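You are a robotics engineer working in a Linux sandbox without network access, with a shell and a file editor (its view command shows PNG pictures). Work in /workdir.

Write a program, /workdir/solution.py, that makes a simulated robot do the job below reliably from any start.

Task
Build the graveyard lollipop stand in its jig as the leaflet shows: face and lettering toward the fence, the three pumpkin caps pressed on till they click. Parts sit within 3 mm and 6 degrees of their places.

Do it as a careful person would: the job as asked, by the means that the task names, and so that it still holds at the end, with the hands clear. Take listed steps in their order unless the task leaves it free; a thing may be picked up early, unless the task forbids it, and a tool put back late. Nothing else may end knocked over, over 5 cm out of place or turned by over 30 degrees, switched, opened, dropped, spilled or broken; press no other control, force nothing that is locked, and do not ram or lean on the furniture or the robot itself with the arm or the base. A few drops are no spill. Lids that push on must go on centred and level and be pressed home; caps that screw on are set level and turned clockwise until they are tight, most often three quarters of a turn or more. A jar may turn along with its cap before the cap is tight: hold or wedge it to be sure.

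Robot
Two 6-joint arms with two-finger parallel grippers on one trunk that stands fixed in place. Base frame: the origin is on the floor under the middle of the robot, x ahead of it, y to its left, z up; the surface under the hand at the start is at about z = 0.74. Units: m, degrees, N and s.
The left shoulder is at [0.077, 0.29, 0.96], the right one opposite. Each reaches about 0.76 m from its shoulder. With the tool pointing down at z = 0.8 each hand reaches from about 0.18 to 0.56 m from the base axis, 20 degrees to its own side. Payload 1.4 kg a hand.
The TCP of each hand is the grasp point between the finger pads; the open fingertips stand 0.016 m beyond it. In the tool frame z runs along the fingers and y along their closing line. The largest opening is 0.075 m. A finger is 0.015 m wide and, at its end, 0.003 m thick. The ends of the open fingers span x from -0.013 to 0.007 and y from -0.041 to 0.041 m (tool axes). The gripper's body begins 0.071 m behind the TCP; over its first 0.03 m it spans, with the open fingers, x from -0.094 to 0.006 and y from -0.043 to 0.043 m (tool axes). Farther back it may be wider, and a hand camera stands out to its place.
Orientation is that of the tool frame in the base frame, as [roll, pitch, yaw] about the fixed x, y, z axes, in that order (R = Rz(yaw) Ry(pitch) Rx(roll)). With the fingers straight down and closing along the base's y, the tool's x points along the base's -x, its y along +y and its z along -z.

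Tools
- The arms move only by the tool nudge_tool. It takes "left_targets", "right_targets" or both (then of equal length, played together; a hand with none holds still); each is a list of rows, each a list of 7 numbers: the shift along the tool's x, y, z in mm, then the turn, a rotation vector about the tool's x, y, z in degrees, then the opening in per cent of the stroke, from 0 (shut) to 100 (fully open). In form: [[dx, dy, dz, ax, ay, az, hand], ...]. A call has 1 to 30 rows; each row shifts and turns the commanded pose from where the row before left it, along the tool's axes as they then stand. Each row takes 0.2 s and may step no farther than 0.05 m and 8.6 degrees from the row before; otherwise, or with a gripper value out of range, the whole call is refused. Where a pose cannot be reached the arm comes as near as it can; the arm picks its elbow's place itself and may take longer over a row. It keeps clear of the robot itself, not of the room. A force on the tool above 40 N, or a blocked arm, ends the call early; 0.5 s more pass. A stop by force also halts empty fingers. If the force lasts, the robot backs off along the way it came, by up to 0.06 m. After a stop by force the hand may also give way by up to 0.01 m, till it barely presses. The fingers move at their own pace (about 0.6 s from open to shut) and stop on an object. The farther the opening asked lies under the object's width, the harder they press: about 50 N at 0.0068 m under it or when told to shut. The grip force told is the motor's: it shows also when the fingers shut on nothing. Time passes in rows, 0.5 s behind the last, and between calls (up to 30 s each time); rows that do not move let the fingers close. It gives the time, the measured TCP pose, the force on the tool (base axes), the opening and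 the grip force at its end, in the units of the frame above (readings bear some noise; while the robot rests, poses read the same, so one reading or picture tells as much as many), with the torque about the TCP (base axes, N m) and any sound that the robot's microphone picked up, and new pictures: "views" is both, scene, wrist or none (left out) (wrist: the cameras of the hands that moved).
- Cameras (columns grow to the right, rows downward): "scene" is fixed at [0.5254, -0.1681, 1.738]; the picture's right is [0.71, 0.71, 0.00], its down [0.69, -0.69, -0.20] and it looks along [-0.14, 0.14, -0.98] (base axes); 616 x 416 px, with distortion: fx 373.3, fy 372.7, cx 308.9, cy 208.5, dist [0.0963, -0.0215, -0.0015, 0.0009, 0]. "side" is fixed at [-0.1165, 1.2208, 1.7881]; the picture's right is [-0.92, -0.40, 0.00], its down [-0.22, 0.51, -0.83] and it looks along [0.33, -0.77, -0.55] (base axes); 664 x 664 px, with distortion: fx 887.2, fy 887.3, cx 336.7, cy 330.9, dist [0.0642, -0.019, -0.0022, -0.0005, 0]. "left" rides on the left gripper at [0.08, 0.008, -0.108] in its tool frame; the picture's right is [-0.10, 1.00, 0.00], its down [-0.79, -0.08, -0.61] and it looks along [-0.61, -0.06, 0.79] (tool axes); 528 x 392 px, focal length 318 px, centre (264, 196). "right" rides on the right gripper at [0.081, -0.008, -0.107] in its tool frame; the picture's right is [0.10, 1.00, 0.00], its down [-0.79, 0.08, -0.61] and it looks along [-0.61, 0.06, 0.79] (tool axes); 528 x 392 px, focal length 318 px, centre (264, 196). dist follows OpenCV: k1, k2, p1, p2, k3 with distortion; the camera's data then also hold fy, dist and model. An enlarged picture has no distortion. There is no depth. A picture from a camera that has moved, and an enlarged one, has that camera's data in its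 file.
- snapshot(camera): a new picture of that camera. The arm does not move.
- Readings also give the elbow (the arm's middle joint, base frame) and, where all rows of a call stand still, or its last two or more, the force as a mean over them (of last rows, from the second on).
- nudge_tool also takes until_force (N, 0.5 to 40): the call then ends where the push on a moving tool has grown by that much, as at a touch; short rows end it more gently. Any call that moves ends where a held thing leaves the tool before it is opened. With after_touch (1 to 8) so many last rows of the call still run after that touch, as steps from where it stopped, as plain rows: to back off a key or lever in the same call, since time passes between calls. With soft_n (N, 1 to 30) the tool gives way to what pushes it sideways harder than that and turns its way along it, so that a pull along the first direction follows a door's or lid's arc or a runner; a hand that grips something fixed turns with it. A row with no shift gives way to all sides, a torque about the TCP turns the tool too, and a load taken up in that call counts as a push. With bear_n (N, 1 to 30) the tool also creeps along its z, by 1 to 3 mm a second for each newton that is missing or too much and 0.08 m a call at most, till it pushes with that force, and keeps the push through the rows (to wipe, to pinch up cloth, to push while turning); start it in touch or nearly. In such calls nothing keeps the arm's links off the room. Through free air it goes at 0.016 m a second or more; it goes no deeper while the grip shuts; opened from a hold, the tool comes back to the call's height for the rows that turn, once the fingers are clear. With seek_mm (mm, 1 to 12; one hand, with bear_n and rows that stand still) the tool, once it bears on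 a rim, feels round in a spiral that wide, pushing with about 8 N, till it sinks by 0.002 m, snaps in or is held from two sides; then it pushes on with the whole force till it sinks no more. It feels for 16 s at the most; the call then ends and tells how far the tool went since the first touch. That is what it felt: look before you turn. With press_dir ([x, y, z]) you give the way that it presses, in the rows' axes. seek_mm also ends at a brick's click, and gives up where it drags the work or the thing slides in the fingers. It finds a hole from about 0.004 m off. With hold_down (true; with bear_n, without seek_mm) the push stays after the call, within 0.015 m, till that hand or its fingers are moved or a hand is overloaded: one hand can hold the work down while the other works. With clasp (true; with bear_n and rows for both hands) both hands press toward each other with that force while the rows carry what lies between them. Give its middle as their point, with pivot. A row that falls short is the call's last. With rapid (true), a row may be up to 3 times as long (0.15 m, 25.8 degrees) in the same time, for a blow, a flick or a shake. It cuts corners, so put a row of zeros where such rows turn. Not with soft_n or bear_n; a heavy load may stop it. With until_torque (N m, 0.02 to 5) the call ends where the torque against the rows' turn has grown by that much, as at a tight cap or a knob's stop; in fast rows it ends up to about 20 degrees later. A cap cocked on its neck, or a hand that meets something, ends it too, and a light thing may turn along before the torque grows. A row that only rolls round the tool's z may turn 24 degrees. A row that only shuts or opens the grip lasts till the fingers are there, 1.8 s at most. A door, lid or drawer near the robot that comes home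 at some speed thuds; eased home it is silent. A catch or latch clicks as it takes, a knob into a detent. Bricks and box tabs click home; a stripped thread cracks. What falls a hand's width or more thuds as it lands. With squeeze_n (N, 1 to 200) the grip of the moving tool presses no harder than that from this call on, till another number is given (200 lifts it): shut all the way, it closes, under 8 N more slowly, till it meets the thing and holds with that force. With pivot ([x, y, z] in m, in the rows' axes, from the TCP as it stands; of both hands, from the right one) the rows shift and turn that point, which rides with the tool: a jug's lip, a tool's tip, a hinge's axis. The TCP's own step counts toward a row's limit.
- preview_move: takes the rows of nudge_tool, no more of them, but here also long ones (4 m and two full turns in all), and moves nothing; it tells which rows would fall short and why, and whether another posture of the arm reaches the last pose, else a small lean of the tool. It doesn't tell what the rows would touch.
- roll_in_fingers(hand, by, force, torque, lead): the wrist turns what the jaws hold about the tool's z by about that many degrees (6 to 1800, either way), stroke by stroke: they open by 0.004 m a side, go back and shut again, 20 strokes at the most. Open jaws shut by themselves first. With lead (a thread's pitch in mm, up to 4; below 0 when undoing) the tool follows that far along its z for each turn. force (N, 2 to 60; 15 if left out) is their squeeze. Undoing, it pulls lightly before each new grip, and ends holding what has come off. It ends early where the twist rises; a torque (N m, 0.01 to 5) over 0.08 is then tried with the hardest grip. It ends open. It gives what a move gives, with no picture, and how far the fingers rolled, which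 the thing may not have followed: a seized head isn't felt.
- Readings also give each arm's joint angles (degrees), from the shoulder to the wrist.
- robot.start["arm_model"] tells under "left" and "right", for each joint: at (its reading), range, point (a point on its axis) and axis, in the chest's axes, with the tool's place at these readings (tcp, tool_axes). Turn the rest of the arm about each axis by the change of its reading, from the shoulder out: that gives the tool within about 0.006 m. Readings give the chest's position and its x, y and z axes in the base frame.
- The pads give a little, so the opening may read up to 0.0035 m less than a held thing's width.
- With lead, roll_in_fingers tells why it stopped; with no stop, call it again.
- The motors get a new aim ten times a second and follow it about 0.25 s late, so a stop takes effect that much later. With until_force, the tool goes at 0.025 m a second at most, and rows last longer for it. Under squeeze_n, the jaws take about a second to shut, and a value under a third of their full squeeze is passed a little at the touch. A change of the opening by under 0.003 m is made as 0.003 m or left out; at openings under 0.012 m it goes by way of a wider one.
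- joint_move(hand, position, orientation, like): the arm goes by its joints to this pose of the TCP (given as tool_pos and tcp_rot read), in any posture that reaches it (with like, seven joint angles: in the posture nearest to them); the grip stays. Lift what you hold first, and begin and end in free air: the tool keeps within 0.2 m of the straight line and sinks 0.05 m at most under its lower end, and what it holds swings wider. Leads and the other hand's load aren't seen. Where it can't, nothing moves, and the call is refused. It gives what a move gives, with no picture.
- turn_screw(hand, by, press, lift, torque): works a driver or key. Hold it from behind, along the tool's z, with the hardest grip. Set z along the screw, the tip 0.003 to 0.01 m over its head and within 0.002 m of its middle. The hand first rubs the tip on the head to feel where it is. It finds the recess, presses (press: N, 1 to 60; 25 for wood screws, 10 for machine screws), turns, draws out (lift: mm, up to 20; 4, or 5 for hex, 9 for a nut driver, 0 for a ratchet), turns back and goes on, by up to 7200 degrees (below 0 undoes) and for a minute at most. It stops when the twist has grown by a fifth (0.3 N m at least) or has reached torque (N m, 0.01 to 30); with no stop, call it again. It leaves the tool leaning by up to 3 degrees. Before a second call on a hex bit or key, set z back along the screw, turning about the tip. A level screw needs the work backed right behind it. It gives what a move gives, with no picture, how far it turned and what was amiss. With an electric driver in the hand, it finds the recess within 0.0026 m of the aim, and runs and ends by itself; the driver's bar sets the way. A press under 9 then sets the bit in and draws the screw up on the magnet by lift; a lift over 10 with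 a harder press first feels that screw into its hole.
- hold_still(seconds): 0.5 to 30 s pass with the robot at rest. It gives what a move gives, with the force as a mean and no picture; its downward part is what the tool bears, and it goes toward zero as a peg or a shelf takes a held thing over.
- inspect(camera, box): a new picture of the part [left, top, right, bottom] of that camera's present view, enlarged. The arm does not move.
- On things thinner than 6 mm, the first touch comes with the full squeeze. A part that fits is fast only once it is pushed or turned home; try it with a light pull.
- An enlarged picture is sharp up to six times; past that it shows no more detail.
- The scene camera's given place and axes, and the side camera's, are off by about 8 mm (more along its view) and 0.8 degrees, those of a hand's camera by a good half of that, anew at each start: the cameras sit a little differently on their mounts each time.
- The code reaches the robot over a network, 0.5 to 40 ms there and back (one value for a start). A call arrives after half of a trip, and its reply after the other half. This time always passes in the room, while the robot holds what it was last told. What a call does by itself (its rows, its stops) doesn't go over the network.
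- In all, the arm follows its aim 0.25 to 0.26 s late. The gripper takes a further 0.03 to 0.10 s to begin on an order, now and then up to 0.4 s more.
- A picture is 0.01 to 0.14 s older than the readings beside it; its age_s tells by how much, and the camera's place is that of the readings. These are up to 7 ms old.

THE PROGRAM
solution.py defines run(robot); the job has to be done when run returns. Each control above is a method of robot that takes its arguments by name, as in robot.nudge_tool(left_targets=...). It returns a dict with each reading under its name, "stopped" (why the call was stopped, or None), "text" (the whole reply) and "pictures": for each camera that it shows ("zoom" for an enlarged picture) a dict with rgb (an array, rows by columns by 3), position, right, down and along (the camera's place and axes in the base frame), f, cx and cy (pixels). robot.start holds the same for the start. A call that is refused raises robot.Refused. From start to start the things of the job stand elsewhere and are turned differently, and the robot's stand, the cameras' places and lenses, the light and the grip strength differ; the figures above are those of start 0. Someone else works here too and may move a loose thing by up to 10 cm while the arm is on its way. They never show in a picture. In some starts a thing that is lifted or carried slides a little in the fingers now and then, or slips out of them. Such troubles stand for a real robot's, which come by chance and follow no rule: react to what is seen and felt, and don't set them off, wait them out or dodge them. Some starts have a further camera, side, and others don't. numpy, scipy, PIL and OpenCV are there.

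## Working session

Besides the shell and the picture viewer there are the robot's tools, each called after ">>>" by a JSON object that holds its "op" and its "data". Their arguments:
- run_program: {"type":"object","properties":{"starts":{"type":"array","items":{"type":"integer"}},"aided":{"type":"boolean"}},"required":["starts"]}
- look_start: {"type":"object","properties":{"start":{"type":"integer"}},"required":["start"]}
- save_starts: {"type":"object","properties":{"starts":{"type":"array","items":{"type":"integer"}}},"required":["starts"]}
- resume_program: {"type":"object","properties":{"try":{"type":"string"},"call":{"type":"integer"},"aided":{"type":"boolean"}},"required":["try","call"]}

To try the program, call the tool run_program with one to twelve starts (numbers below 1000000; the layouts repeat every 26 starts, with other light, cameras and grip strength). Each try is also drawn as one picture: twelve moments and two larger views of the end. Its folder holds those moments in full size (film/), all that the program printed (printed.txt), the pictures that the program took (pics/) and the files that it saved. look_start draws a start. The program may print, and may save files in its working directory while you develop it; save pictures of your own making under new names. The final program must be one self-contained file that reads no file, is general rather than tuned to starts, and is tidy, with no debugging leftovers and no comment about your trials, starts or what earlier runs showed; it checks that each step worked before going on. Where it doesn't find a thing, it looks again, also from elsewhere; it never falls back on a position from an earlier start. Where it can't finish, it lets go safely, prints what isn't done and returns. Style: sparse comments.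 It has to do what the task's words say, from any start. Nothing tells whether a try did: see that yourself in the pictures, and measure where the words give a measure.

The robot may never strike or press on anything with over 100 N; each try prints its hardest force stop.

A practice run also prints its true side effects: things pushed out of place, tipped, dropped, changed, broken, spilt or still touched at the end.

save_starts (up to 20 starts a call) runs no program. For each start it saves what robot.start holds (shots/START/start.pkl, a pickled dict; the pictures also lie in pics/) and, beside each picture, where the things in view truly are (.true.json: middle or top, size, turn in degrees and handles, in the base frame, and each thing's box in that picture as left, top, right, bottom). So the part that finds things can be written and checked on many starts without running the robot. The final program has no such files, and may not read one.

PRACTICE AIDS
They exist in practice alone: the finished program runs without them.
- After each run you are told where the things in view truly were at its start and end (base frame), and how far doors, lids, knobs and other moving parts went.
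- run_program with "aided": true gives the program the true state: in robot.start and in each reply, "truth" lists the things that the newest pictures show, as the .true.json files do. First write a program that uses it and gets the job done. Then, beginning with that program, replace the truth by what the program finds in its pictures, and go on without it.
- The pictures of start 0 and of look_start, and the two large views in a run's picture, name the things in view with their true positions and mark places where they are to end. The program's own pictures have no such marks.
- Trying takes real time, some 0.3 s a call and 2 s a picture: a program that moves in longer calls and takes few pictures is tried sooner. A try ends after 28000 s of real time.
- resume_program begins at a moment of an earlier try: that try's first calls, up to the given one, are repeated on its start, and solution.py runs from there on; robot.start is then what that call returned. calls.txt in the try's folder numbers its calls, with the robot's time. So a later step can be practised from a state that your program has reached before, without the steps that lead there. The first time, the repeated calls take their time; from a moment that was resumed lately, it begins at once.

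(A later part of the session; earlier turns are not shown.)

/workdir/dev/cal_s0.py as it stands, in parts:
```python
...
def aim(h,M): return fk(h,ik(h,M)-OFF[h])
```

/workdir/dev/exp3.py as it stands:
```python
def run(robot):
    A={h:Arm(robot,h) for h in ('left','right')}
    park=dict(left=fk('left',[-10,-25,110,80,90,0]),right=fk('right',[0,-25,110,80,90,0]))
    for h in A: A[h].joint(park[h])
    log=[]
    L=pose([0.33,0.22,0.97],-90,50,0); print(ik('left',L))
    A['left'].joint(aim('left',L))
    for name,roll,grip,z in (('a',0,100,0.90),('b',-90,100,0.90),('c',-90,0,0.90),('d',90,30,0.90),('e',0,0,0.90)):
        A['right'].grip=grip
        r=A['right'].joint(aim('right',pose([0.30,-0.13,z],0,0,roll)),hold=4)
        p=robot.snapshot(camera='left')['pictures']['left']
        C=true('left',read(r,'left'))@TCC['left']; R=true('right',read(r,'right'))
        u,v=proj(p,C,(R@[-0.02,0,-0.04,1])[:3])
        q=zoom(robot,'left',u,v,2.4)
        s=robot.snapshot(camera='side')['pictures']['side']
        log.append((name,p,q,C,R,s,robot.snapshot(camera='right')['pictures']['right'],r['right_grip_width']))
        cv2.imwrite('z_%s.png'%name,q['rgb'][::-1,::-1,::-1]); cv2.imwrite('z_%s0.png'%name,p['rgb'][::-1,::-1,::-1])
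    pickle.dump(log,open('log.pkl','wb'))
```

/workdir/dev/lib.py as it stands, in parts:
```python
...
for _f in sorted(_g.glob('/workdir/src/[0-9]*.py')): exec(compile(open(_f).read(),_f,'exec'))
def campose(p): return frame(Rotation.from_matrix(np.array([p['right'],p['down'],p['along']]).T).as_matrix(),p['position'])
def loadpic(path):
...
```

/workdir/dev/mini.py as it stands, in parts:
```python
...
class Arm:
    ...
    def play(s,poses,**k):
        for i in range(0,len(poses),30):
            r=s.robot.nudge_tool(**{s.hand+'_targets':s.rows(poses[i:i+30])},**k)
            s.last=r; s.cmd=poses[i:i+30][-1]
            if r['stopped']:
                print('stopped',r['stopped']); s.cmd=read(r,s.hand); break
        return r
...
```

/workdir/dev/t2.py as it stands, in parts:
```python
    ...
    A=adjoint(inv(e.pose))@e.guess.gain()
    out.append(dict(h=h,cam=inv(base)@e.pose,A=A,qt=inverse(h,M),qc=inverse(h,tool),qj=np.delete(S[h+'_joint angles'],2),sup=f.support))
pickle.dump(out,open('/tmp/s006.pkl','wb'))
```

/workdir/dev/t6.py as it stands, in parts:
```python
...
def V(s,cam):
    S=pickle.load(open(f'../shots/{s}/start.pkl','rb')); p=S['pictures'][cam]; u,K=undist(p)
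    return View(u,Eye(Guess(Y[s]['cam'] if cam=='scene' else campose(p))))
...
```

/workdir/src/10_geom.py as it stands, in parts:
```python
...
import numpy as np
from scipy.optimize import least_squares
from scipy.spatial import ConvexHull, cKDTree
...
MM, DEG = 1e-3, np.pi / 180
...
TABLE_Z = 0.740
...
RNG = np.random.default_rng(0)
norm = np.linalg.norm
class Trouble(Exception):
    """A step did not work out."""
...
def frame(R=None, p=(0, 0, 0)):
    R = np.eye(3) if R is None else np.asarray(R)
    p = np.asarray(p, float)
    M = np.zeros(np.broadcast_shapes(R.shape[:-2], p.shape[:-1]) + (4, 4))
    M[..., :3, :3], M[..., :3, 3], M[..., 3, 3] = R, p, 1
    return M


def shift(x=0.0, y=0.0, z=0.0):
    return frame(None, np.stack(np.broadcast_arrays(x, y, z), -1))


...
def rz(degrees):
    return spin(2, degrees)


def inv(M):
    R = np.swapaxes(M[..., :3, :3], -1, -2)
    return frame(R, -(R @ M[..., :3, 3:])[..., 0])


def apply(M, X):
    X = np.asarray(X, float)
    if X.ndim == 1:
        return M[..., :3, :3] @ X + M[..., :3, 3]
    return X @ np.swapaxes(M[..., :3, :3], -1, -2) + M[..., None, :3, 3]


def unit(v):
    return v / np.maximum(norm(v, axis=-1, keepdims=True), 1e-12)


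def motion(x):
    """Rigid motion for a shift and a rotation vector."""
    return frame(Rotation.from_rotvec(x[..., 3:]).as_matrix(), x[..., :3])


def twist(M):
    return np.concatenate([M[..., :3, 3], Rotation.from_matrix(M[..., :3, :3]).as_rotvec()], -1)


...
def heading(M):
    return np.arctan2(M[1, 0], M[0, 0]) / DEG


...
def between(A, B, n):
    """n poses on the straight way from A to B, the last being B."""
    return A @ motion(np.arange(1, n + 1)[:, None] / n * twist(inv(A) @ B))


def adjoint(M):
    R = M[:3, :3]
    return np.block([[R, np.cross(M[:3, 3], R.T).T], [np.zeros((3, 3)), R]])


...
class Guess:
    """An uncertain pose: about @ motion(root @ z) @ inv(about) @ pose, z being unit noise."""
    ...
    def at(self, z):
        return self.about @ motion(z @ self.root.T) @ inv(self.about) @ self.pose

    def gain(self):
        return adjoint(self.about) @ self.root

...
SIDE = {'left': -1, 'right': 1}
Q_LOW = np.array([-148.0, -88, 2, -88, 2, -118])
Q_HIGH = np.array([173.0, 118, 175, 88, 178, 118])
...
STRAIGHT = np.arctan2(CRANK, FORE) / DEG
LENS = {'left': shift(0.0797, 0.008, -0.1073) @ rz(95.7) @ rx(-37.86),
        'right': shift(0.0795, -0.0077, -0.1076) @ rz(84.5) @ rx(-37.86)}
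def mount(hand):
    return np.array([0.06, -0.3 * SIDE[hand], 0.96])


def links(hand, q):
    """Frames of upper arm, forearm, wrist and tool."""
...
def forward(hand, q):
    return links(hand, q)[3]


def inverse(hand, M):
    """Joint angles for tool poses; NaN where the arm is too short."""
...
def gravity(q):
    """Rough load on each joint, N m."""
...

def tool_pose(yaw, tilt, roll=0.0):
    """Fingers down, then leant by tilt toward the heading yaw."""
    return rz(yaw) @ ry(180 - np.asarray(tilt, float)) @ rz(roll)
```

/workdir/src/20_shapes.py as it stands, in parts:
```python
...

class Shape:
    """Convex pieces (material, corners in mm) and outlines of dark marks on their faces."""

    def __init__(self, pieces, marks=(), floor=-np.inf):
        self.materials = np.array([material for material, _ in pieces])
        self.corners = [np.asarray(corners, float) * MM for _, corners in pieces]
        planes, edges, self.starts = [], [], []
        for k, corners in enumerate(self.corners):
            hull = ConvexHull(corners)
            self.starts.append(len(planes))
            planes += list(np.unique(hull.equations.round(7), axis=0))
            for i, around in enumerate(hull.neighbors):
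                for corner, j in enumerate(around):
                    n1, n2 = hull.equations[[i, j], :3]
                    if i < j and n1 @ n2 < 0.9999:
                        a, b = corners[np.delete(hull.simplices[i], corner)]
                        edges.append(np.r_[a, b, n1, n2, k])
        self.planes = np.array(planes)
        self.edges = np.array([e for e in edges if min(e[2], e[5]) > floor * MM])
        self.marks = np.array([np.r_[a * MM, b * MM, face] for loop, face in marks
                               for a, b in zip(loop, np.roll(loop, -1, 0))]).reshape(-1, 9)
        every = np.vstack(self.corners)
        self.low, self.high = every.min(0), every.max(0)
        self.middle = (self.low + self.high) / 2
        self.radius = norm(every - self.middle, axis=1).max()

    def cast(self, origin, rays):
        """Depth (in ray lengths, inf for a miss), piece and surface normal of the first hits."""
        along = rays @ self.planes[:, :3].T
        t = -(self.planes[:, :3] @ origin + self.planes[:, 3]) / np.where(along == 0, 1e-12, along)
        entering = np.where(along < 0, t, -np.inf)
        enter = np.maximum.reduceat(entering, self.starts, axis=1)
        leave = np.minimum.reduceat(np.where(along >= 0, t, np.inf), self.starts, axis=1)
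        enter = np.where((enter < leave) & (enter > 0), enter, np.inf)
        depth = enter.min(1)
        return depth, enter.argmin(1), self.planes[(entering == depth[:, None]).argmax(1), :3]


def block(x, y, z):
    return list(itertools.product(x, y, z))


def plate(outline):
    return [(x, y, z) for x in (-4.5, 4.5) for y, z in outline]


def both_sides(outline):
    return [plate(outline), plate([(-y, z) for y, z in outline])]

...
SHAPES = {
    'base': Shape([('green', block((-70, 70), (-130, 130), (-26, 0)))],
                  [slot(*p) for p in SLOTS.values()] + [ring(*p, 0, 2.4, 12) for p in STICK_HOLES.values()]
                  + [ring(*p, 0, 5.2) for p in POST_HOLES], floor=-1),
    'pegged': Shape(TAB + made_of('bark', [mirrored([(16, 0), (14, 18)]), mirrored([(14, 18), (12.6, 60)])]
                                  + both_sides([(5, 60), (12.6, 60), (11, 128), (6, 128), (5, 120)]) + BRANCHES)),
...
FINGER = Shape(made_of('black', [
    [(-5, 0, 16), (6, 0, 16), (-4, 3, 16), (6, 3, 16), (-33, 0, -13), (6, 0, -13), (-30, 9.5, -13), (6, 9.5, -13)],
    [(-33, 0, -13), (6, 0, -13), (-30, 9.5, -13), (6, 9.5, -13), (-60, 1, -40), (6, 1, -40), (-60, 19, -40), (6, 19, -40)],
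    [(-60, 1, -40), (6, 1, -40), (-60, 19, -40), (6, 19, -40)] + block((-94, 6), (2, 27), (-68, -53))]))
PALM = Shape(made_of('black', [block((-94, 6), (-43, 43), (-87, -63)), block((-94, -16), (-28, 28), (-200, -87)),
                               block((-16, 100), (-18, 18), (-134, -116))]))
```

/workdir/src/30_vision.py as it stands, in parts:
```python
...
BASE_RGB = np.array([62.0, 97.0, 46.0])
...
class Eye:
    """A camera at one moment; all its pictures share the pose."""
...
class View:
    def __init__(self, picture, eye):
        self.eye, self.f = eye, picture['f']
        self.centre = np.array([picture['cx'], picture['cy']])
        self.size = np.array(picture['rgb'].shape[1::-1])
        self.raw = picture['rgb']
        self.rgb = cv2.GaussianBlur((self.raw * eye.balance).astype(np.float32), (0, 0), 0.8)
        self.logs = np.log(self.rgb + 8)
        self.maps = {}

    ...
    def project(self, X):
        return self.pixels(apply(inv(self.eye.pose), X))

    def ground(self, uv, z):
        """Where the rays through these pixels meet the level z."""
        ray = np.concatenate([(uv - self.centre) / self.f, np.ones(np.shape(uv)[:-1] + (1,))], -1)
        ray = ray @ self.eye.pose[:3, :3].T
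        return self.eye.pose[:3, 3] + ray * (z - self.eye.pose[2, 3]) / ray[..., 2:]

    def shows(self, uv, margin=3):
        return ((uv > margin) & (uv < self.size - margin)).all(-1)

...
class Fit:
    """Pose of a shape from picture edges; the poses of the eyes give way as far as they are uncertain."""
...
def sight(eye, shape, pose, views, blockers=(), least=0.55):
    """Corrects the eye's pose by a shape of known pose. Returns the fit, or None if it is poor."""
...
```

View /tmp/m0.png

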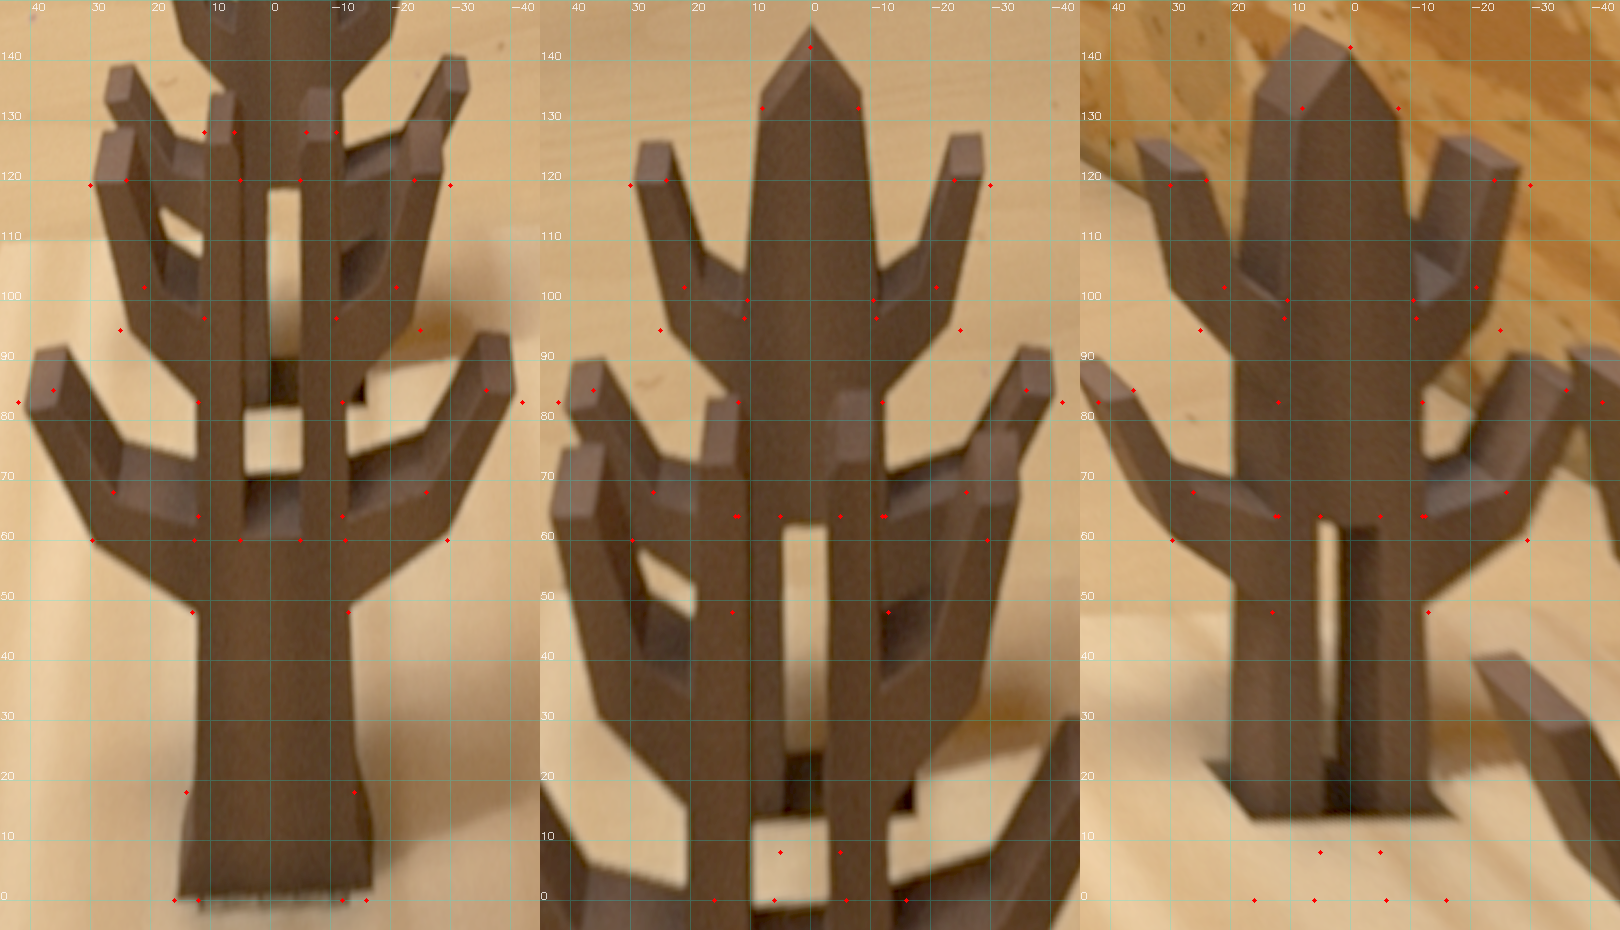

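View /tmp/m1.png

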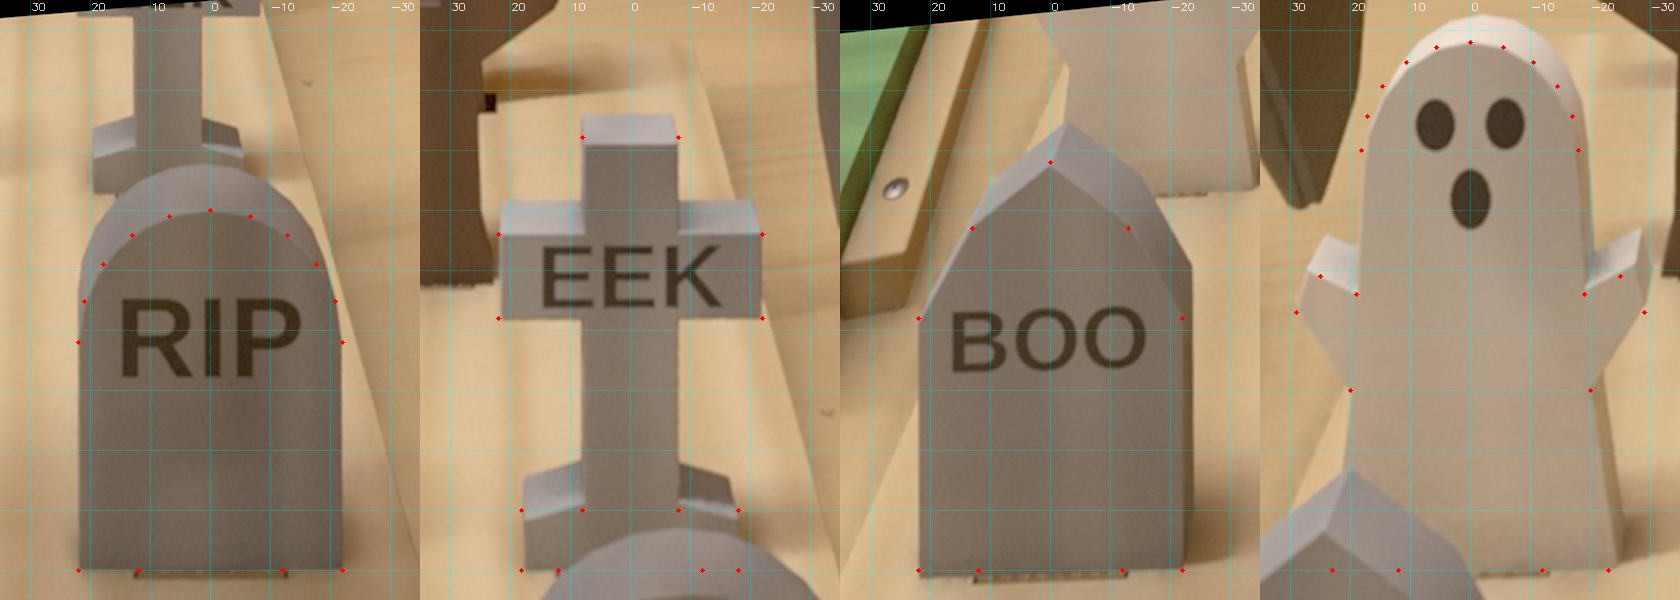

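```bash
cd /workdir; python3 - <<'E'
s=open('src/20_shapes.py').read()
s=s.replace('''        return depth, enter.argmin(1), self.planes[(entering == depth[:, None]).argmax(1), :3]
''','''        return depth, enter.argmin(1), self.planes[(entering == depth[:, None]).argmax(1), :3]

    def distance(self, X):
        """Lower bound on the distance of points from the shape; below zero inside."""
        by_planes = np.maximum.reduceat(X @ self.planes[:, :3].T + self.planes[:, 3], self.starts, axis=1)
        by_boxes = outside(X[:, None], *self.boxes)
        return np.where(by_boxes > 0, np.maximum(by_planes, by_boxes), by_planes).min(1)

    def skin(self):
        """Points along the edges, about 5 mm apart."""
        X = np.vstack([np.linspace(e[:3], e[3:6], 2 + int(norm(e[3:6] - e[:3]) / 0.004)) for e in self.edges])
        return X[np.unique(np.round(X / 0.005), axis=0, return_index=True)[1]]
''')
s=s.replace('''        every = np.vstack(self.corners)
''','''        self.boxes = [np.array([bound(corners, 0) for corners in self.corners]) for bound in (np.min, np.max)]
        every = np.vstack(self.corners)
''')
s=s.replace('''class Shape:
''','''def outside(X, low, high):
    beyond = np.maximum(np.maximum(low - X, X - high), 0)
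    return np.sqrt(np.einsum('...i,...i', beyond, beyond))


class Shape:
''')
s=s.rstrip()+'\n\n\n'
open('src/20_shapes.py','w').write(s)
E
cat > src/40_room.py <<'E'
# --------------------------------------------------------------- clearance

FAR = 0.025
WIDE = 0.075


class Thing:
    def __init__(self, kind, pose, shape=None):
        self.kind, self.pose, self.shape = kind, pose, shape or SHAPES[kind]
        self.placed = False


def fixture(pose, x, y, z):
    return Thing('fixture', pose, Shape([('wood', block(x, y, z))]))


def hand_spheres():
    """Rows of x, y, z, radius, and the side to which the sphere moves as the hand opens."""
    rows = []
    for z in (14.5, 11.5, 7.5, 2.5, -4, -11, -19, -29, -41, -56):
        r = np.interp(-z, (-16, 0, 13, 40, 56), (1.5, 3.25, 4.75, 9.5, 13.5))
        back = np.interp(-z, (-16, 32, 53), (-6, -50, -94))
        rows += [(x, side * r, z, r, side * 500) for x in np.linspace(back + r, 6 - r, 5) for side in (-1, 1)]
    rows += [(x, y, -78, 14, 0) for x in np.linspace(-85, -3, 5) for y in np.linspace(-34, 34, 4)]
    rows += [(-44, 0, z, 33, 0) for z in (-112, -140, -168, -196)]
    rows += [(x, 0, -122, 12, 0) for x in (-5, 10, 25, 40, 55, 70)]
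    rows += [(87, y, -119, 17, 0) for y in (-9, 9)]
    return np.array(rows) * MM


HAND = hand_spheres()
LIMBS = [np.array(rows) * MM for rows in (
    [(0, 0, z, 45) for z in (100, 180, 264)],
    [(-60, 0, z, 40) for z in (20, 75, 130, 185)],
    [(0, 0, 0, 45), (0, 0, 74, 38), (-40, 0, 74, 38), (-68, 0, 74, 38)])]
RADII = np.concatenate([HAND[:, 3]] + [limb[:, 3] for limb in LIMBS])


def hand_at(tool, opening):
    return apply(tool, HAND[:, :3] + np.asarray(opening)[..., None, None] * HAND[:, 4:] * (0, 1, 0))


def arm_at(hand, q, opening):
    *frames, tool = links(hand, q)
    return np.concatenate([hand_at(tool, opening)] + [apply(M, limb[:, :3]) for M, limb in zip(frames, LIMBS)], -2)


def gap_to_things(X, radii, things):
    """Least gap between each set of spheres and the things, up to FAR."""
    gap = np.full(len(X), FAR)
    if not len(X):
        return gap
    flat = X.reshape(-1, 3).astype(np.float32)
    tree = cKDTree(flat, balanced_tree=False, compact_nodes=False, leafsize=64)
    for thing in things:
        shape = thing.shape
        near = np.array(tree.query_ball_point(apply(thing.pose, shape.middle), shape.radius + radii.max() + FAR), int)
        local = apply(inv(thing.pose), flat[near].reshape(-1, 3))
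        row, r = near // X.shape[1], radii[near % X.shape[1]]
        close = outside(local, shape.low, shape.high) - r < np.maximum(gap[row], 0)
        np.minimum.at(gap, row[close], shape.distance(local[close]) - r[close])
    return gap


def gap_to_spheres(X, radii, Y, other_radii):
    """Least gap between each set of spheres and the spheres Y."""
    gap = np.empty(len(X))
    for i in range(0, len(X), 40):
        A = X[i:i + 40]
        squares = (A * A).sum(-1)[..., None] + (Y * Y).sum(-1) - 2 * A @ Y.T
        gap[i:i + 40] = ((np.sqrt(np.maximum(squares, 0)) - other_radii).min(-1) - radii).min(-1)
    return gap


def gap_to_room(X, radii, things):
    return np.minimum(gap_to_things(X, radii, things), (X[..., 2] - radii).min(-1) - TABLE_Z + 2 * MM)


def shaded(origin, X, Y, radii):
    """Which of the points X lie behind one of the spheres Y, seen from origin."""
    rays, to = unit(X - origin), Y - origin
    along = rays @ to.T
    return (((to * to).sum(1) - along ** 2 < radii ** 2) & (along > 0)
            & (along < norm(X - origin, axis=1)[:, None])).any(1)


E
cat > src/50_rig.py <<'E'
# ------------------------------------------------------------------- robot

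# Unknowns of an arm: joint zeros, sag under load, shift and turn of its camera.
ARM_SPREAD = np.r_[1.2, 1.2, 1.2, 1.5, 1.5, 3.0, 0, 0.04, 0.12, 0.2, 0, 0, [4 * MM] * 3, [0.45 * DEG] * 3]
BASE_SPREAD = np.array([0.02, 0.02, 1.5])
PLAY = 0.07
LEVER = np.array([0.5, 0.5, 0.4, 0.25, 0.2, 0.1]) * DEG
PARKED = np.array([-5.0, -25, 110, 80, 90, 0])


def true_joints(read, errors):
    return read + errors[..., :6] + errors[..., 6:12] * gravity(read)


def camera_pose(picture):
    axes = np.array([picture['right'], picture['down'], picture['along']]).T
    return frame(Rotation.from_matrix(axes).as_matrix(), picture['position'])


class Arm:
    def __init__(self, hand):
        self.hand = hand
        self.errors = np.zeros(len(ARM_SPREAD))
        self.balance = np.ones(3)
        self.opening = WIDE
        self.held = self.grip = self.aim = None

    def note(self, reply):
        def value(name):
            return np.array(reply[f'{self.hand}_{name}'], float)

        self.reading = frame(Rotation.from_euler('xyz', value('tcp_rot'), degrees=True).as_matrix(), value('tool_pos'))
        self.read = inverse(self.hand, self.reading)
        if not self.read[2] > STRAIGHT + 4:
            self.read = np.delete(value('joint angles'), 2)
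        self.width, self.force = float(value('grip_width')), value('ft_force')
        if self.held:
            self.held.pose = self.pose @ self.grip

    @property
    def q(self):
        return true_joints(self.read, self.errors)

    @property
    def pose(self):
        return forward(self.hand, self.q)

    @property
    def lens(self):
        return LENS[self.hand] @ motion(self.errors[12:])

    def as_read(self, q):
        read = 2 * q - true_joints(q, self.errors)
        return read + q - true_joints(read, self.errors)

    def strain(self, q):
        """Cost of postures: it grows toward the joints' limits and is infinite past them."""
        read = self.as_read(q)
        room = np.minimum(read - Q_LOW, Q_HIGH - read)
        room[..., 2] = np.minimum(room[..., 2], (read[..., 2] - STRAIGHT - 7) / 2.5)
        room = np.nan_to_num(room, nan=-1)
        return np.where(room.min(-1) > 0, np.exp(-np.abs(room) / 4).sum(-1), np.inf)

    def spheres(self, q=None, opening=None):
        """Centres and radii of the spheres round the arm and what it holds."""
        q = self.q if q is None else q
        X, radii = arm_at(self.hand, q, self.width if opening is None else opening), RADII
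        if self.held:
            skin = SKINS[self.held.kind]
            X = np.concatenate([X, apply(forward(self.hand, q) @ self.grip, skin)], -2)
            radii = np.r_[radii, np.full(len(skin), MM)]
        return X, radii

    def blockers(self):
        half = shift(y=self.width / 2)
        return [(FINGER, self.pose @ half), (FINGER, self.pose @ np.diag([1, -1, 1, 1]) @ half), (PALM, self.pose)]


SKINS = {kind: shape.skin() for kind, shape in SHAPES.items()}


class Rig:
    """Both arms, their calibration against the base, and the things round them."""

    def __init__(self, robot):
        self.robot = robot
        self.arms = [Arm(hand) for hand in SIDE]
        self.note(robot.start)
        for arm in self.arms:
            arm.aim = arm.reading
        self.things = [fixture(np.eye(4), (-130, 160), (-445, 445), (790, 854)),
                       fixture(np.eye(4), (-130, 10), (-50, 50), (850, 1800))]
        self.base = None
        self.sightings = []
        self.z = np.zeros(3 + 2 * len(ARM_SPREAD))
        self.root = np.eye(len(self.z))

    def note(self, reply):
        for arm in self.arms:
            arm.note(reply)
        return reply

    def other(self, arm):
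        return self.arms[arm is self.arms[0]]

    def loose(self, *but):
        """The things that no hand holds."""
        return [thing for thing in self.things if thing not in (*but, *(arm.held for arm in self.arms))]

    # Calibration

    def unknowns(self, z, arm):
        n = len(ARM_SPREAD)
        x, y, turn = np.moveaxis(z[..., :3] * BASE_SPREAD, -1, 0)
        first = 3 + n * self.arms.index(arm)
        return shift(x, y) @ self.first_base @ rz(turn), z[..., first:first + n] * ARM_SPREAD

    def camera_on_base(self, z, arm, read):
        base, errors = self.unknowns(z, arm)
        return inv(base) @ forward(arm.hand, true_joints(read, errors)) @ LENS[arm.hand] @ motion(errors[..., 12:])

    def sensitivity(self, arm, read):
        """Change of the camera's pose, in its own axes, with the unknowns and with the joints' play."""
        back = inv(self.camera_on_base(self.z, arm, read))
        by_z = twist(back @ self.camera_on_base(self.z + 0.01 * np.eye(len(self.z)), arm, read)).T / 0.01
        return by_z, twist(back @ self.camera_on_base(self.z, arm, read + PLAY * np.eye(6))).T

    def eye(self, arm):
        by_z, by_play = self.sensitivity(arm, arm.read)
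        A = np.c_[1.5 * by_z @ self.root, 1.5 * by_play, np.diag([0.5 * MM] * 3 + [0.1 * DEG] * 3)]
        pose = arm.pose @ arm.lens
        guess = Guess(pose, about=pose)
        guess.root = np.linalg.cholesky(A @ A.T)
        return Eye(guess, arm.balance)

    def learn(self, arm, eye):
        """Refits the unknowns with one more sighting of the base."""
        A = np.c_[adjoint(inv(eye.pose)) @ eye.guess.gain(), self.sensitivity(arm, arm.read)[1]]
        whiten = np.linalg.inv(np.linalg.cholesky(A @ A.T + np.diag([0.2 * MM] * 3 + [0.03 * DEG] * 3) ** 2))
        self.sightings.append((arm, arm.read, inv(eye.pose) @ self.base.pose, whiten))
        for _ in range(3):
            H, g = np.eye(len(self.z)), -self.z
            for seer, read, back, whiten in self.sightings:
                off = whiten @ twist(back @ self.camera_on_base(self.z, seer, read))
                J = whiten @ self.sensitivity(seer, read)[0]
                weight = 1 / np.sqrt(1 + (off @ off / 20) ** 2)
                H, g = H + weight * J.T @ J, g - weight * J.T @ off
            self.z = self.z + np.linalg.solve(H, g)
        self.root = np.linalg.cholesky(np.linalg.inv(H))
        for each in self.arms:
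            self.base.pose, each.errors = self.unknowns(self.z, each)

    # Pictures

    def blockers(self, *but):
        return ([(thing.shape, thing.pose) for thing in self.things if thing not in but and thing.kind != 'fixture']
                + [blocker for arm in self.arms for blocker in arm.blockers()])

    def look(self, arm):
        picture = self.note(self.robot.snapshot(camera=arm.hand))['pictures'][arm.hand]
        return View(picture, self.eye(arm))

    def enlarge(self, camera, view, X, most=4.0):
        """An enlarged picture of the part of a view that shows the points X, or None."""
        uv = view.project(X)
        uv = uv[view.shows(uv, 0)]
        if not len(uv):
            return None
        size = view.size * max(((uv.max(0) - uv.min(0) + 16) / view.size).max(), 1 / most)
        if size[0] > 0.8 * view.size[0]:
            return None
        corner = np.clip((uv.max(0) + uv.min(0) - size) / 2, 0, view.size - size)
        box = [int(v) for v in (*corner, *(corner + size))]
        return View(self.robot.inspect(camera=camera, box=box)['pictures']['zoom'], view.eye)

    # Motion

    def clearance(self, arm, q, opening=None, things=None, apart=0.012):
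        X, radii = arm.spheres(q, opening)
        return np.minimum(gap_to_room(X, radii, self.loose() if things is None else things),
                          gap_to_spheres(X, radii, *self.other(arm).spheres()) - apart)

    def send(self, arm, aims, keep=False, **options):
        """Plays commanded poses; keep leaves the command where it is sent, as when pressing."""
        rows = twist(inv(np.concatenate([arm.aim[None], aims[:-1]])) @ aims) / np.repeat([MM, DEG], 3)
        rows = np.c_[rows, np.full(len(rows), 100 * arm.opening / WIDE)]
        for i in range(0, len(rows), 30):
            reply = self.note(self.robot.nudge_tool(**{arm.hand + '_targets': rows[i:i + 30].tolist()}, **options))
            if reply['stopped']:
                break
        arm.aim = aims[-1] if keep and not reply['stopped'] else arm.reading
        return reply

    def follow(self, arm, path, rest=2, **options):
        path = np.vstack([path] + [path[-1]] * rest)
        return self.send(arm, forward(arm.hand, arm.as_read(path)), **options)

    def line(self, arm, pose, step=0.012, **options):
        """Moves the tool straight to the pose."""
        start = forward(arm.hand, true_joints(inverse(arm.hand, arm.aim), arm.errors))
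        start = arm.pose if np.isnan(start).any() else start
        way = twist(inv(start) @ pose)
        count = int(max(norm(way[:3]) / step, norm(way[3:]) / DEG / 4)) + 1
        path = inverse(arm.hand, between(start, pose, count))
        if np.isnan(path).any():
            raise Trouble('out of reach')
        return self.follow(arm, path, **options)

    def miss(self, arm, pose):
        off = twist(inv(arm.pose) @ pose)
        return norm(off[:3]) + 0.05 * norm(off[3:])

    def settle(self, arm, pose, within=1.0 * MM, tries=3, **options):
        for _ in range(tries):
            if self.miss(arm, pose) < within:
                break
            self.line(arm, pose, **options)

    def set_opening(self, arm, opening, **options):
        arm.opening = float(np.clip(opening, 0, WIDE))
        return self.send(arm, np.array([arm.aim] * 3), keep=True, **options)

    def route(self, arm, goal):
        """Joint waypoints of a free way to the goal, or None."""
        ends = np.array([arm.q, goal])
        opening = arm.width if arm.held else max(arm.width, arm.opening)
        tools = forward(arm.hand, ends)
        offsets = [shift(z=h) @ tools for h in (0.03, 0.07, 0.13)] + [tools @ shift(z=-d) for d in (0.04, 0.09)]
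        nodes = np.vstack([inverse(arm.hand, M) for M in offsets]
                          + [ends - (0, a, b, 0, 0, 0) for a, b in ((8, 0), (18, 0), (25, -15), (40, -25))])
        blend = RNG.uniform(0, 1, (30, 1))
        high = blend * ends[0] + (1 - blend) * ends[1] + RNG.normal((0, -25, 10, 0, 0, 0), (15, 15, 15, 15, 15, 30), (30, 6))
        nodes = np.vstack([nodes, high, PARKED])
        nodes = nodes[np.isfinite(arm.strain(nodes))]
        nodes = np.vstack([ends, nodes[self.clearance(arm, nodes, opening) > 0.004]])
        at_ends = self.clearance(arm, ends, opening)
        length = norm((nodes[:, None] - nodes) * LEVER, axis=2) + 0.03
        free = set()
        for _ in range(150):
            before = dijkstra(length, indices=0, return_predecessors=True)[1]
            if before[1] < 0:
                return None
            way = [1]
            while way[0]:
                way.insert(0, before[way[0]])
            for i, j in zip(way, way[1:]):
                if (i, j) not in free:
                    q = np.linspace(nodes[i], nodes[j], int(length[i, j] / 0.008))
                    need = (at_ends + 0.15 * norm((q[:, None] - ends) * LEVER, axis=2)).min(1)
                    if (self.clearance(arm, q, opening) < np.minimum(need, 0.015) - 1.5 * MM).any():
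                        length[i, j] = length[j, i] = np.inf
                        break
                    free.add((i, j))
            else:
                return nodes[way]
        return None

    def move(self, arm, goal):
        """Takes the arm to joint angles by a free way, parking the other arm if it is in the way."""
        other = self.other(arm)
        crowded = gap_to_spheres(*arm.spheres(goal[None]), *other.spheres())[0] < 0.012
        way = None if crowded else self.route(arm, goal)
        if way is None and norm((other.q - PARKED) * LEVER) > 0.02:
            self.travel(other, self.route(other, PARKED))
            way = self.route(arm, goal)
        self.travel(arm, way)

    def travel(self, arm, way):
        if way is None:
            raise Trouble('no free way for the arm')
        path = []
        for a, b in zip(way, way[1:]):
            tools = forward(arm.hand, np.linspace(a, b, 21))
            steps = twist(inv(tools[:-1]) @ tools[1:])
            count = int(20 * max(norm(steps[:, :3], axis=1).max() / 0.03, norm(steps[:, 3:], axis=1).max() / DEG / 7)) + 2
            share = np.linspace(0, 1, count + 1)[1:, None]
            path += [a + (b - a) * share, b[None]]
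        reply = self.follow(arm, np.vstack(path), rest=1)
        if reply['stopped']:
            raise Trouble(f"stopped on the way: {reply['stopped']}")
        if self.miss(arm, forward(arm.hand, way[-1])) > 0.025:
            raise Trouble('the arm fell short')

    def park(self, arm):
        if norm((arm.q - PARKED) * LEVER) > 0.02:
            self.move(arm, PARKED)

    def vantages(self, arm, point, distances, count=600, tilts=(-15, 60), lift=0.25):
        """Random postures from which the hand's camera has the point in view, clear of the fingers."""
        toward = point - mount(arm.hand)
        yaw = np.arctan2(toward[1], toward[0]) / DEG + RNG.uniform(-90, 90, count)
        tools = tool_pose(yaw, RNG.uniform(*tilts, count), RNG.uniform(-110, 110, count) * RNG.uniform(0, 1, count) ** 0.5)
        spot = unit(np.array([0, -lift, 1])) * RNG.uniform(*distances, (count, 1))
        tools[:, :3, 3] = point - (tools @ arm.lens @ frame(None, spot))[:, :3, 3]
        q = inverse(arm.hand, tools)
        return q[arm.strain(q) < 0.6]


E
sed -i 's/^from scipy.optimize import least_squares/from scipy.sparse.csgraph import dijkstra/' src/10_geom.py; sed -i '1a from scipy.optimize import least_squares' dev/lib.py; cat runs/009_start0/calls.txt; ls runs/009_start0/pics; df -h /workdir | tail -1
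```

```text
1 2.5 s nudge_tool
2 4.7 s nudge_tool
3 7.0 s nudge_tool
4 7.0 s inspect
5 7.0 s inspect
6 8.9 s nudge_tool
7 8.9 s inspect
8 8.9 s inspect
9 8.9 s inspect
10 8.9 s inspect
11 11.4 s nudge_tool
12 11.5 s inspect
13 11.5 s inspect
000_left.json
000_left.png
000_right.json
000_right.png
000_scene.json
000_scene.png
000_side.json
000_side.png
003_right.json
003_right.png
005_zoom.json
005_zoom.png
006_zoom.json
006_zoom.png
007_right.json
007_right.png
008_zoom.json
008_zoom.png
009_zoom.json
009_zoom.png
010_zoom.json
010_zoom.png
011_zoom.json
011_zoom.png
012_right.json
012_right.png
013_zoom.json
013_zoom.png
014_zoom.json
014_zoom.png
/dev/vda        252G  1.7G   80G   3% /
```

```bash
cd /workdir; cat > src/55_calibrate.py <<'E'
# ------------------------------------------------------------- calibration

def straightened(picture):
    K = np.array([[picture['f'], 0, picture['cx'] - 0.5], [0, picture.get('fy', picture['f']), picture['cy'] - 0.5], [0, 0, 1]])
    square = K.copy()
    square[1, 1] = picture['f']
    return dict(picture, rgb=cv2.undistort(picture['rgb'], K, np.array(picture.get('dist', np.zeros(5))), None, square))


def greenish(rgb):
    logs = np.log(cv2.GaussianBlur(rgb, (0, 0), 1.0) + 8.0)
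    return (logs[..., 1] - logs[..., 0] > 0.03) & (logs[..., 1] - logs[..., 2] > 0.2)


def find_base(picture):
    """The base's pose in a scene picture and that camera's colour balance, or None."""
    pose = camera_pose(picture)
    count, labels, stats, _ = cv2.connectedComponentsWithStats(greenish(picture['rgb']).astype(np.uint8))
    best = None
    for k in 1 + np.argsort(-stats[1:, cv2.CC_STAT_AREA])[:6]:
        balance = BASE_RGB / np.median(picture['rgb'][labels == k], 0)
        view = View(picture, Eye(Guess(pose), balance))
        X = view.ground(np.argwhere(labels == k)[:, ::-1] + 0.5, BASE_Z)
        middle, sides, turn = cv2.minAreaRect(X[:, :2].astype(np.float32))
        if not (0.09 < min(sides) < 0.2 and 0.15 < max(sides) < 0.32):
            continue
        turn = (turn + 90 * (sides[0] > sides[1]) + 90) % 180 - 90
        fit = Fit(SHAPES['base'], Guess(shift(*middle, BASE_Z) @ rz(turn), (15, 15, 10), (0.5, 0.5, 4)), [view])
        if fit.support > (best[0] if best else 0.55):
            best = fit.support, shift(*fit.pose[:2, 3], BASE_Z) @ rz(heading(fit.pose)), balance
    return best and best[1:]


def next_vantage(rig, arm, first):
    """The view of the base that tells most about the unknowns."""
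    q = rig.vantages(arm, rig.base.pose[:3, 3], (0.25, 0.32) if first else (0.17, 0.32), 1500, (-20, 50), 0.1)
    local = apply(inv(forward(arm.hand, q) @ arm.lens), apply(rig.base.pose, SKINS['base']))
    framed = (np.abs(local[..., :2] / local[..., 2:]) < (0.75, 0.55)).all(-1).mean(1)
    q = q[framed > (0.9 if first else 0.75)][:150]
    q = q[rig.clearance(arm, q) > 0.015][:40]
    noise = np.array([1 * MM] * 3 + [0.2 * DEG] * 3)[:, None]
    gains = []
    for each in q:
        A = rig.sensitivity(arm, arm.as_read(each))[0] @ rig.root / noise
        gains.append(np.linalg.slogdet(np.eye(6) + A @ A.T)[1] - 1.0 * norm((each - arm.q) * LEVER))
    if not gains:
        raise Trouble('no view of the base')
    return q[np.argmax(gains)]


def calibrate(rig, arm, wanted=12):
    seen = 0
    for _ in range(2 * wanted):
        rig.move(arm, next_vantage(rig, arm, seen < 2))
        view = rig.look(arm)
        green = greenish(view.raw)
        if seen < 3 and green.mean() > 0.05:
            arm.balance = BASE_RGB / np.median(view.raw[green], 0)
        root = view.eye.guess.root
        view.eye.guess.root = np.linalg.cholesky(root @ root.T + np.diag([4 * MM] * 3 + [1 * DEG] * 3) ** 2)
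        view = View(view.picture, Eye(view.eye.guess, arm.balance))
        if sight(view.eye, rig.base.shape, rig.base.pose, [view], arm.blockers(), 0.7):
            rig.learn(arm, view.eye)
            seen += 1
            if seen == wanted:
                return
    raise Trouble(f'the {arm.hand} camera does not make out the base')


E
python3 - <<'E'
s=open('/workdir/src/30_vision.py').read()
s=s.replace("        self.raw = picture['rgb']\n","        self.picture, self.raw = picture, picture['rgb']\n")
open('/workdir/src/30_vision.py','w').write(s)
E
cat > dev/harness.py <<'E'
import pickle as _pk, time as _tm, traceback as _tb
class Logged:
    def __init__(s,robot):
        s._r=robot; s.start=robot.start; s.Refused=robot.Refused; s.n=0; s.f=open('log.pkl','wb'); s.t0=_tm.time(); s.wait=0; s.put('start',{},robot.start)
    def put(s,name,kw,r):
        r=dict(r)
        if r.get('pictures'): r['pictures']={k:dict(p,rgb=cv2.imencode('.png',p['rgb'],[cv2.IMWRITE_PNG_COMPRESSION,1])[1]) for k,p in r['pictures'].items()}
        _pk.dump((name,kw,r),s.f); s.f.flush()
    def __getattr__(s,name):
        def call(**kw):
            t=_tm.time(); r=getattr(s._r,name)(**kw); s.wait+=_tm.time()-t; s.n+=1; s.put(name,kw,r); s.last=r; return r
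        return call
_run=run
def run(robot):
    np.set_printoptions(precision=3,suppress=True,linewidth=200)
    L=Logged(robot)
    try: _run(L)
    except Exception: print(_tb.format_exc())
    print('calls',L.n,'real',round(_tm.time()-L.t0),'in calls',round(L.wait))
E
cat > dev/e5.py <<'E'
def run(robot):
    rig = Rig(robot)
    slab = fixture(np.eye(4), (170, 1000), (-700, 700), (700, 890))
    rig.things.append(slab)
    for arm in rig.arms: rig.park(arm)
    pic = straightened(robot.snapshot(camera='scene')['pictures']['scene'])
    rig.first_base, bal = find_base(pic)
    rig.base = Thing('base', rig.first_base); rig.things.append(rig.base)
    rig.things.append(fixture(rig.first_base, (130, 500), (-400, 700), (0, 400)))
    rig.things.append(fixture(rig.first_base, (-500, 500), (-500, -400), (0, 900)))
    print(rig.first_base[:3,3], bal)
    for arm in rig.arms:
        calibrate(rig, arm, 14); rig.park(arm)
    print(rig.base.pose[:3,3], heading(rig.base.pose))
    sd = np.sqrt((rig.root**2).sum(1))
    for arm in rig.arms:
        u=np.r_[[1]*12,[1000]*3,[57.3]*3]
        print(arm.hand, (arm.errors*u).round(2), arm.balance); print('   sd', (rig.unknowns(sd,arm)[1]*u).round(2))
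    print([round(float(norm(w@twist(b@rig.camera_on_base(rig.z,a,r)))),1) for a,r,b,w in rig.sightings])
    _pk.dump((rig.z,rig.first_base,[(a.hand,r,b,w) for a,r,b,w in rig.sightings]),open('cal.pkl','wb'))
    v=View(pic,Eye(Guess(camera_pose(pic))))
    for x in (0.28,0.62):
        for y in (-0.3,0,0.3):
            rig.enlarge('scene',v,np.array([[x-.14,y-.14,.74],[x+.14,y+.14,.74],[x-.14,y+.14,.74],[x+.14,y-.14,.74]]))
E
cat > build.sh <<'E'
#!/bin/bash
# build.sh [dev files...]: concatenates the sources (and dev files) into solution.py
cd /workdir; cat src/[0-9]*.py "$@" > solution.py; python3 -m py_compile solution.py && wc -l solution.py
E
chmod +x build.sh; ./build.sh dev/e5.py dev/harness.py
cd dev; python3 - <<'E'
from lib import *
for s in range(16):
    S=pickle.load(open(f'../shots/{s}/start.pkl','rb')); t=time.time()
    r=find_base(straightened(S['pictures']['scene']))
    print(s,S['left_tool_pos'],S['right_tool_pos'],S['left_tcp_rot'], r and (r[0][:2,3],round(heading(r[0]),1)),round(time.time()-t,1))
E
```

```text
1138 solution.py
0 [0.3096, 0.1273, 0.9641] [0.302, -0.1422, 0.964] [-180.0, 0.2, 180.0] (array([ 0.491, -0.021]), np.float64(0.4)) 0.2
1 [0.2732, 0.0137, 0.9645] [0.2923, -0.266, 0.9641] [-180.0, 0.3, 179.9] (array([ 0.502, -0.129]), np.float64(0.4)) 0.1
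2 [0.2914, 0.4176, 0.9596] [0.3087, -0.247, 0.9923] [179.6, -0.6, 179.8] (array([ 0.557, -0.089]), np.float64(0.3)) 0.1
3 [0.2899, 0.4214, 1.0113] [0.2853, -0.1728, 0.9913] [179.3, 0.1, -179.9] (array([ 0.554, -0.074]), np.float64(-0.1)) 0.1
4 [0.2713, 0.032, 0.9697] [0.2813, -0.1806, 1.0149] [-180.0, 0.2, 179.9] (array([ 0.592, -0.1  ]), np.float64(0.4)) 0.1
5 [0.2807, 0.4339, 0.9607] [0.3416, -0.1992, 0.9636] [179.3, 0.0, -179.9] (array([ 0.55 , -0.025]), np.float64(-0.2)) 0.2
6 [0.3062, 0.136, 0.9926] [0.3463, -0.1904, 0.9632] [179.8, 0.1, -179.9] (array([ 0.547, -0.048]), np.float64(0.5)) 0.1
7 [0.2804, 0.4351, 0.9634] [0.3219, -0.2281, 0.964] [179.3, 0.2, -179.9] (array([ 0.55 , -0.069]), np.float64(0.2)) 0.1
8 [0.2743, 0.4425, 0.9607] [0.3077, -0.1299, 0.9639] [179.2, 0.0, -179.9] (array([ 0.602, -0.028]), np.float64(-0.6)) 0.1
9 [0.2944, 0.4042, 0.9601] [0.293, -0.2656, 0.9637] [179.6, -0.5, 179.8] (array([ 0.494, -0.072]), np.float64(-0.7)) 0.1
10 [0.3026, 0.394, 0.9935] [0.2908, -0.2666, 0.9638] [179.6, 0.0, -180.0] (array([ 0.563, -0.137]), np.float64(-0.9)) 0.2
11 [0.2698, 0.0435, 1.0045] [0.2935, -0.16, 1.0117] [-179.9, 0.2, 179.9] (array([ 0.492, -0.069]), np.float64(-0.6)) 0.1
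12 [0.2635, 0.4647, 0.9907] [0.3002, -0.1421, 0.9893] [179.3, 0.2, 180.0] (array([ 0.55 , -0.059]), np.float64(-0.3)) 0.1
13 [0.2891, 0.4162, 0.9608] [0.3072, -0.2466, 1.0313] [179.4, -0.4, 180.0] (array([ 0.582, -0.096]), np.float64(-0.4)) 0.1
14 [0.285, 0.4286, 0.9636] [0.3527, -0.177, 0.9635] [179.3, 0.2, -179.9] (array([ 0.612, -0.074]), np.float64(-0.2)) 0.1
15 [0.2657, 0.0601, 0.9643] [0.3367, -0.2072, 0.9639] [-179.7, -0.1, 179.8] (array([ 0.541, -0.085]), np.float64(0.1)) 0.1
```

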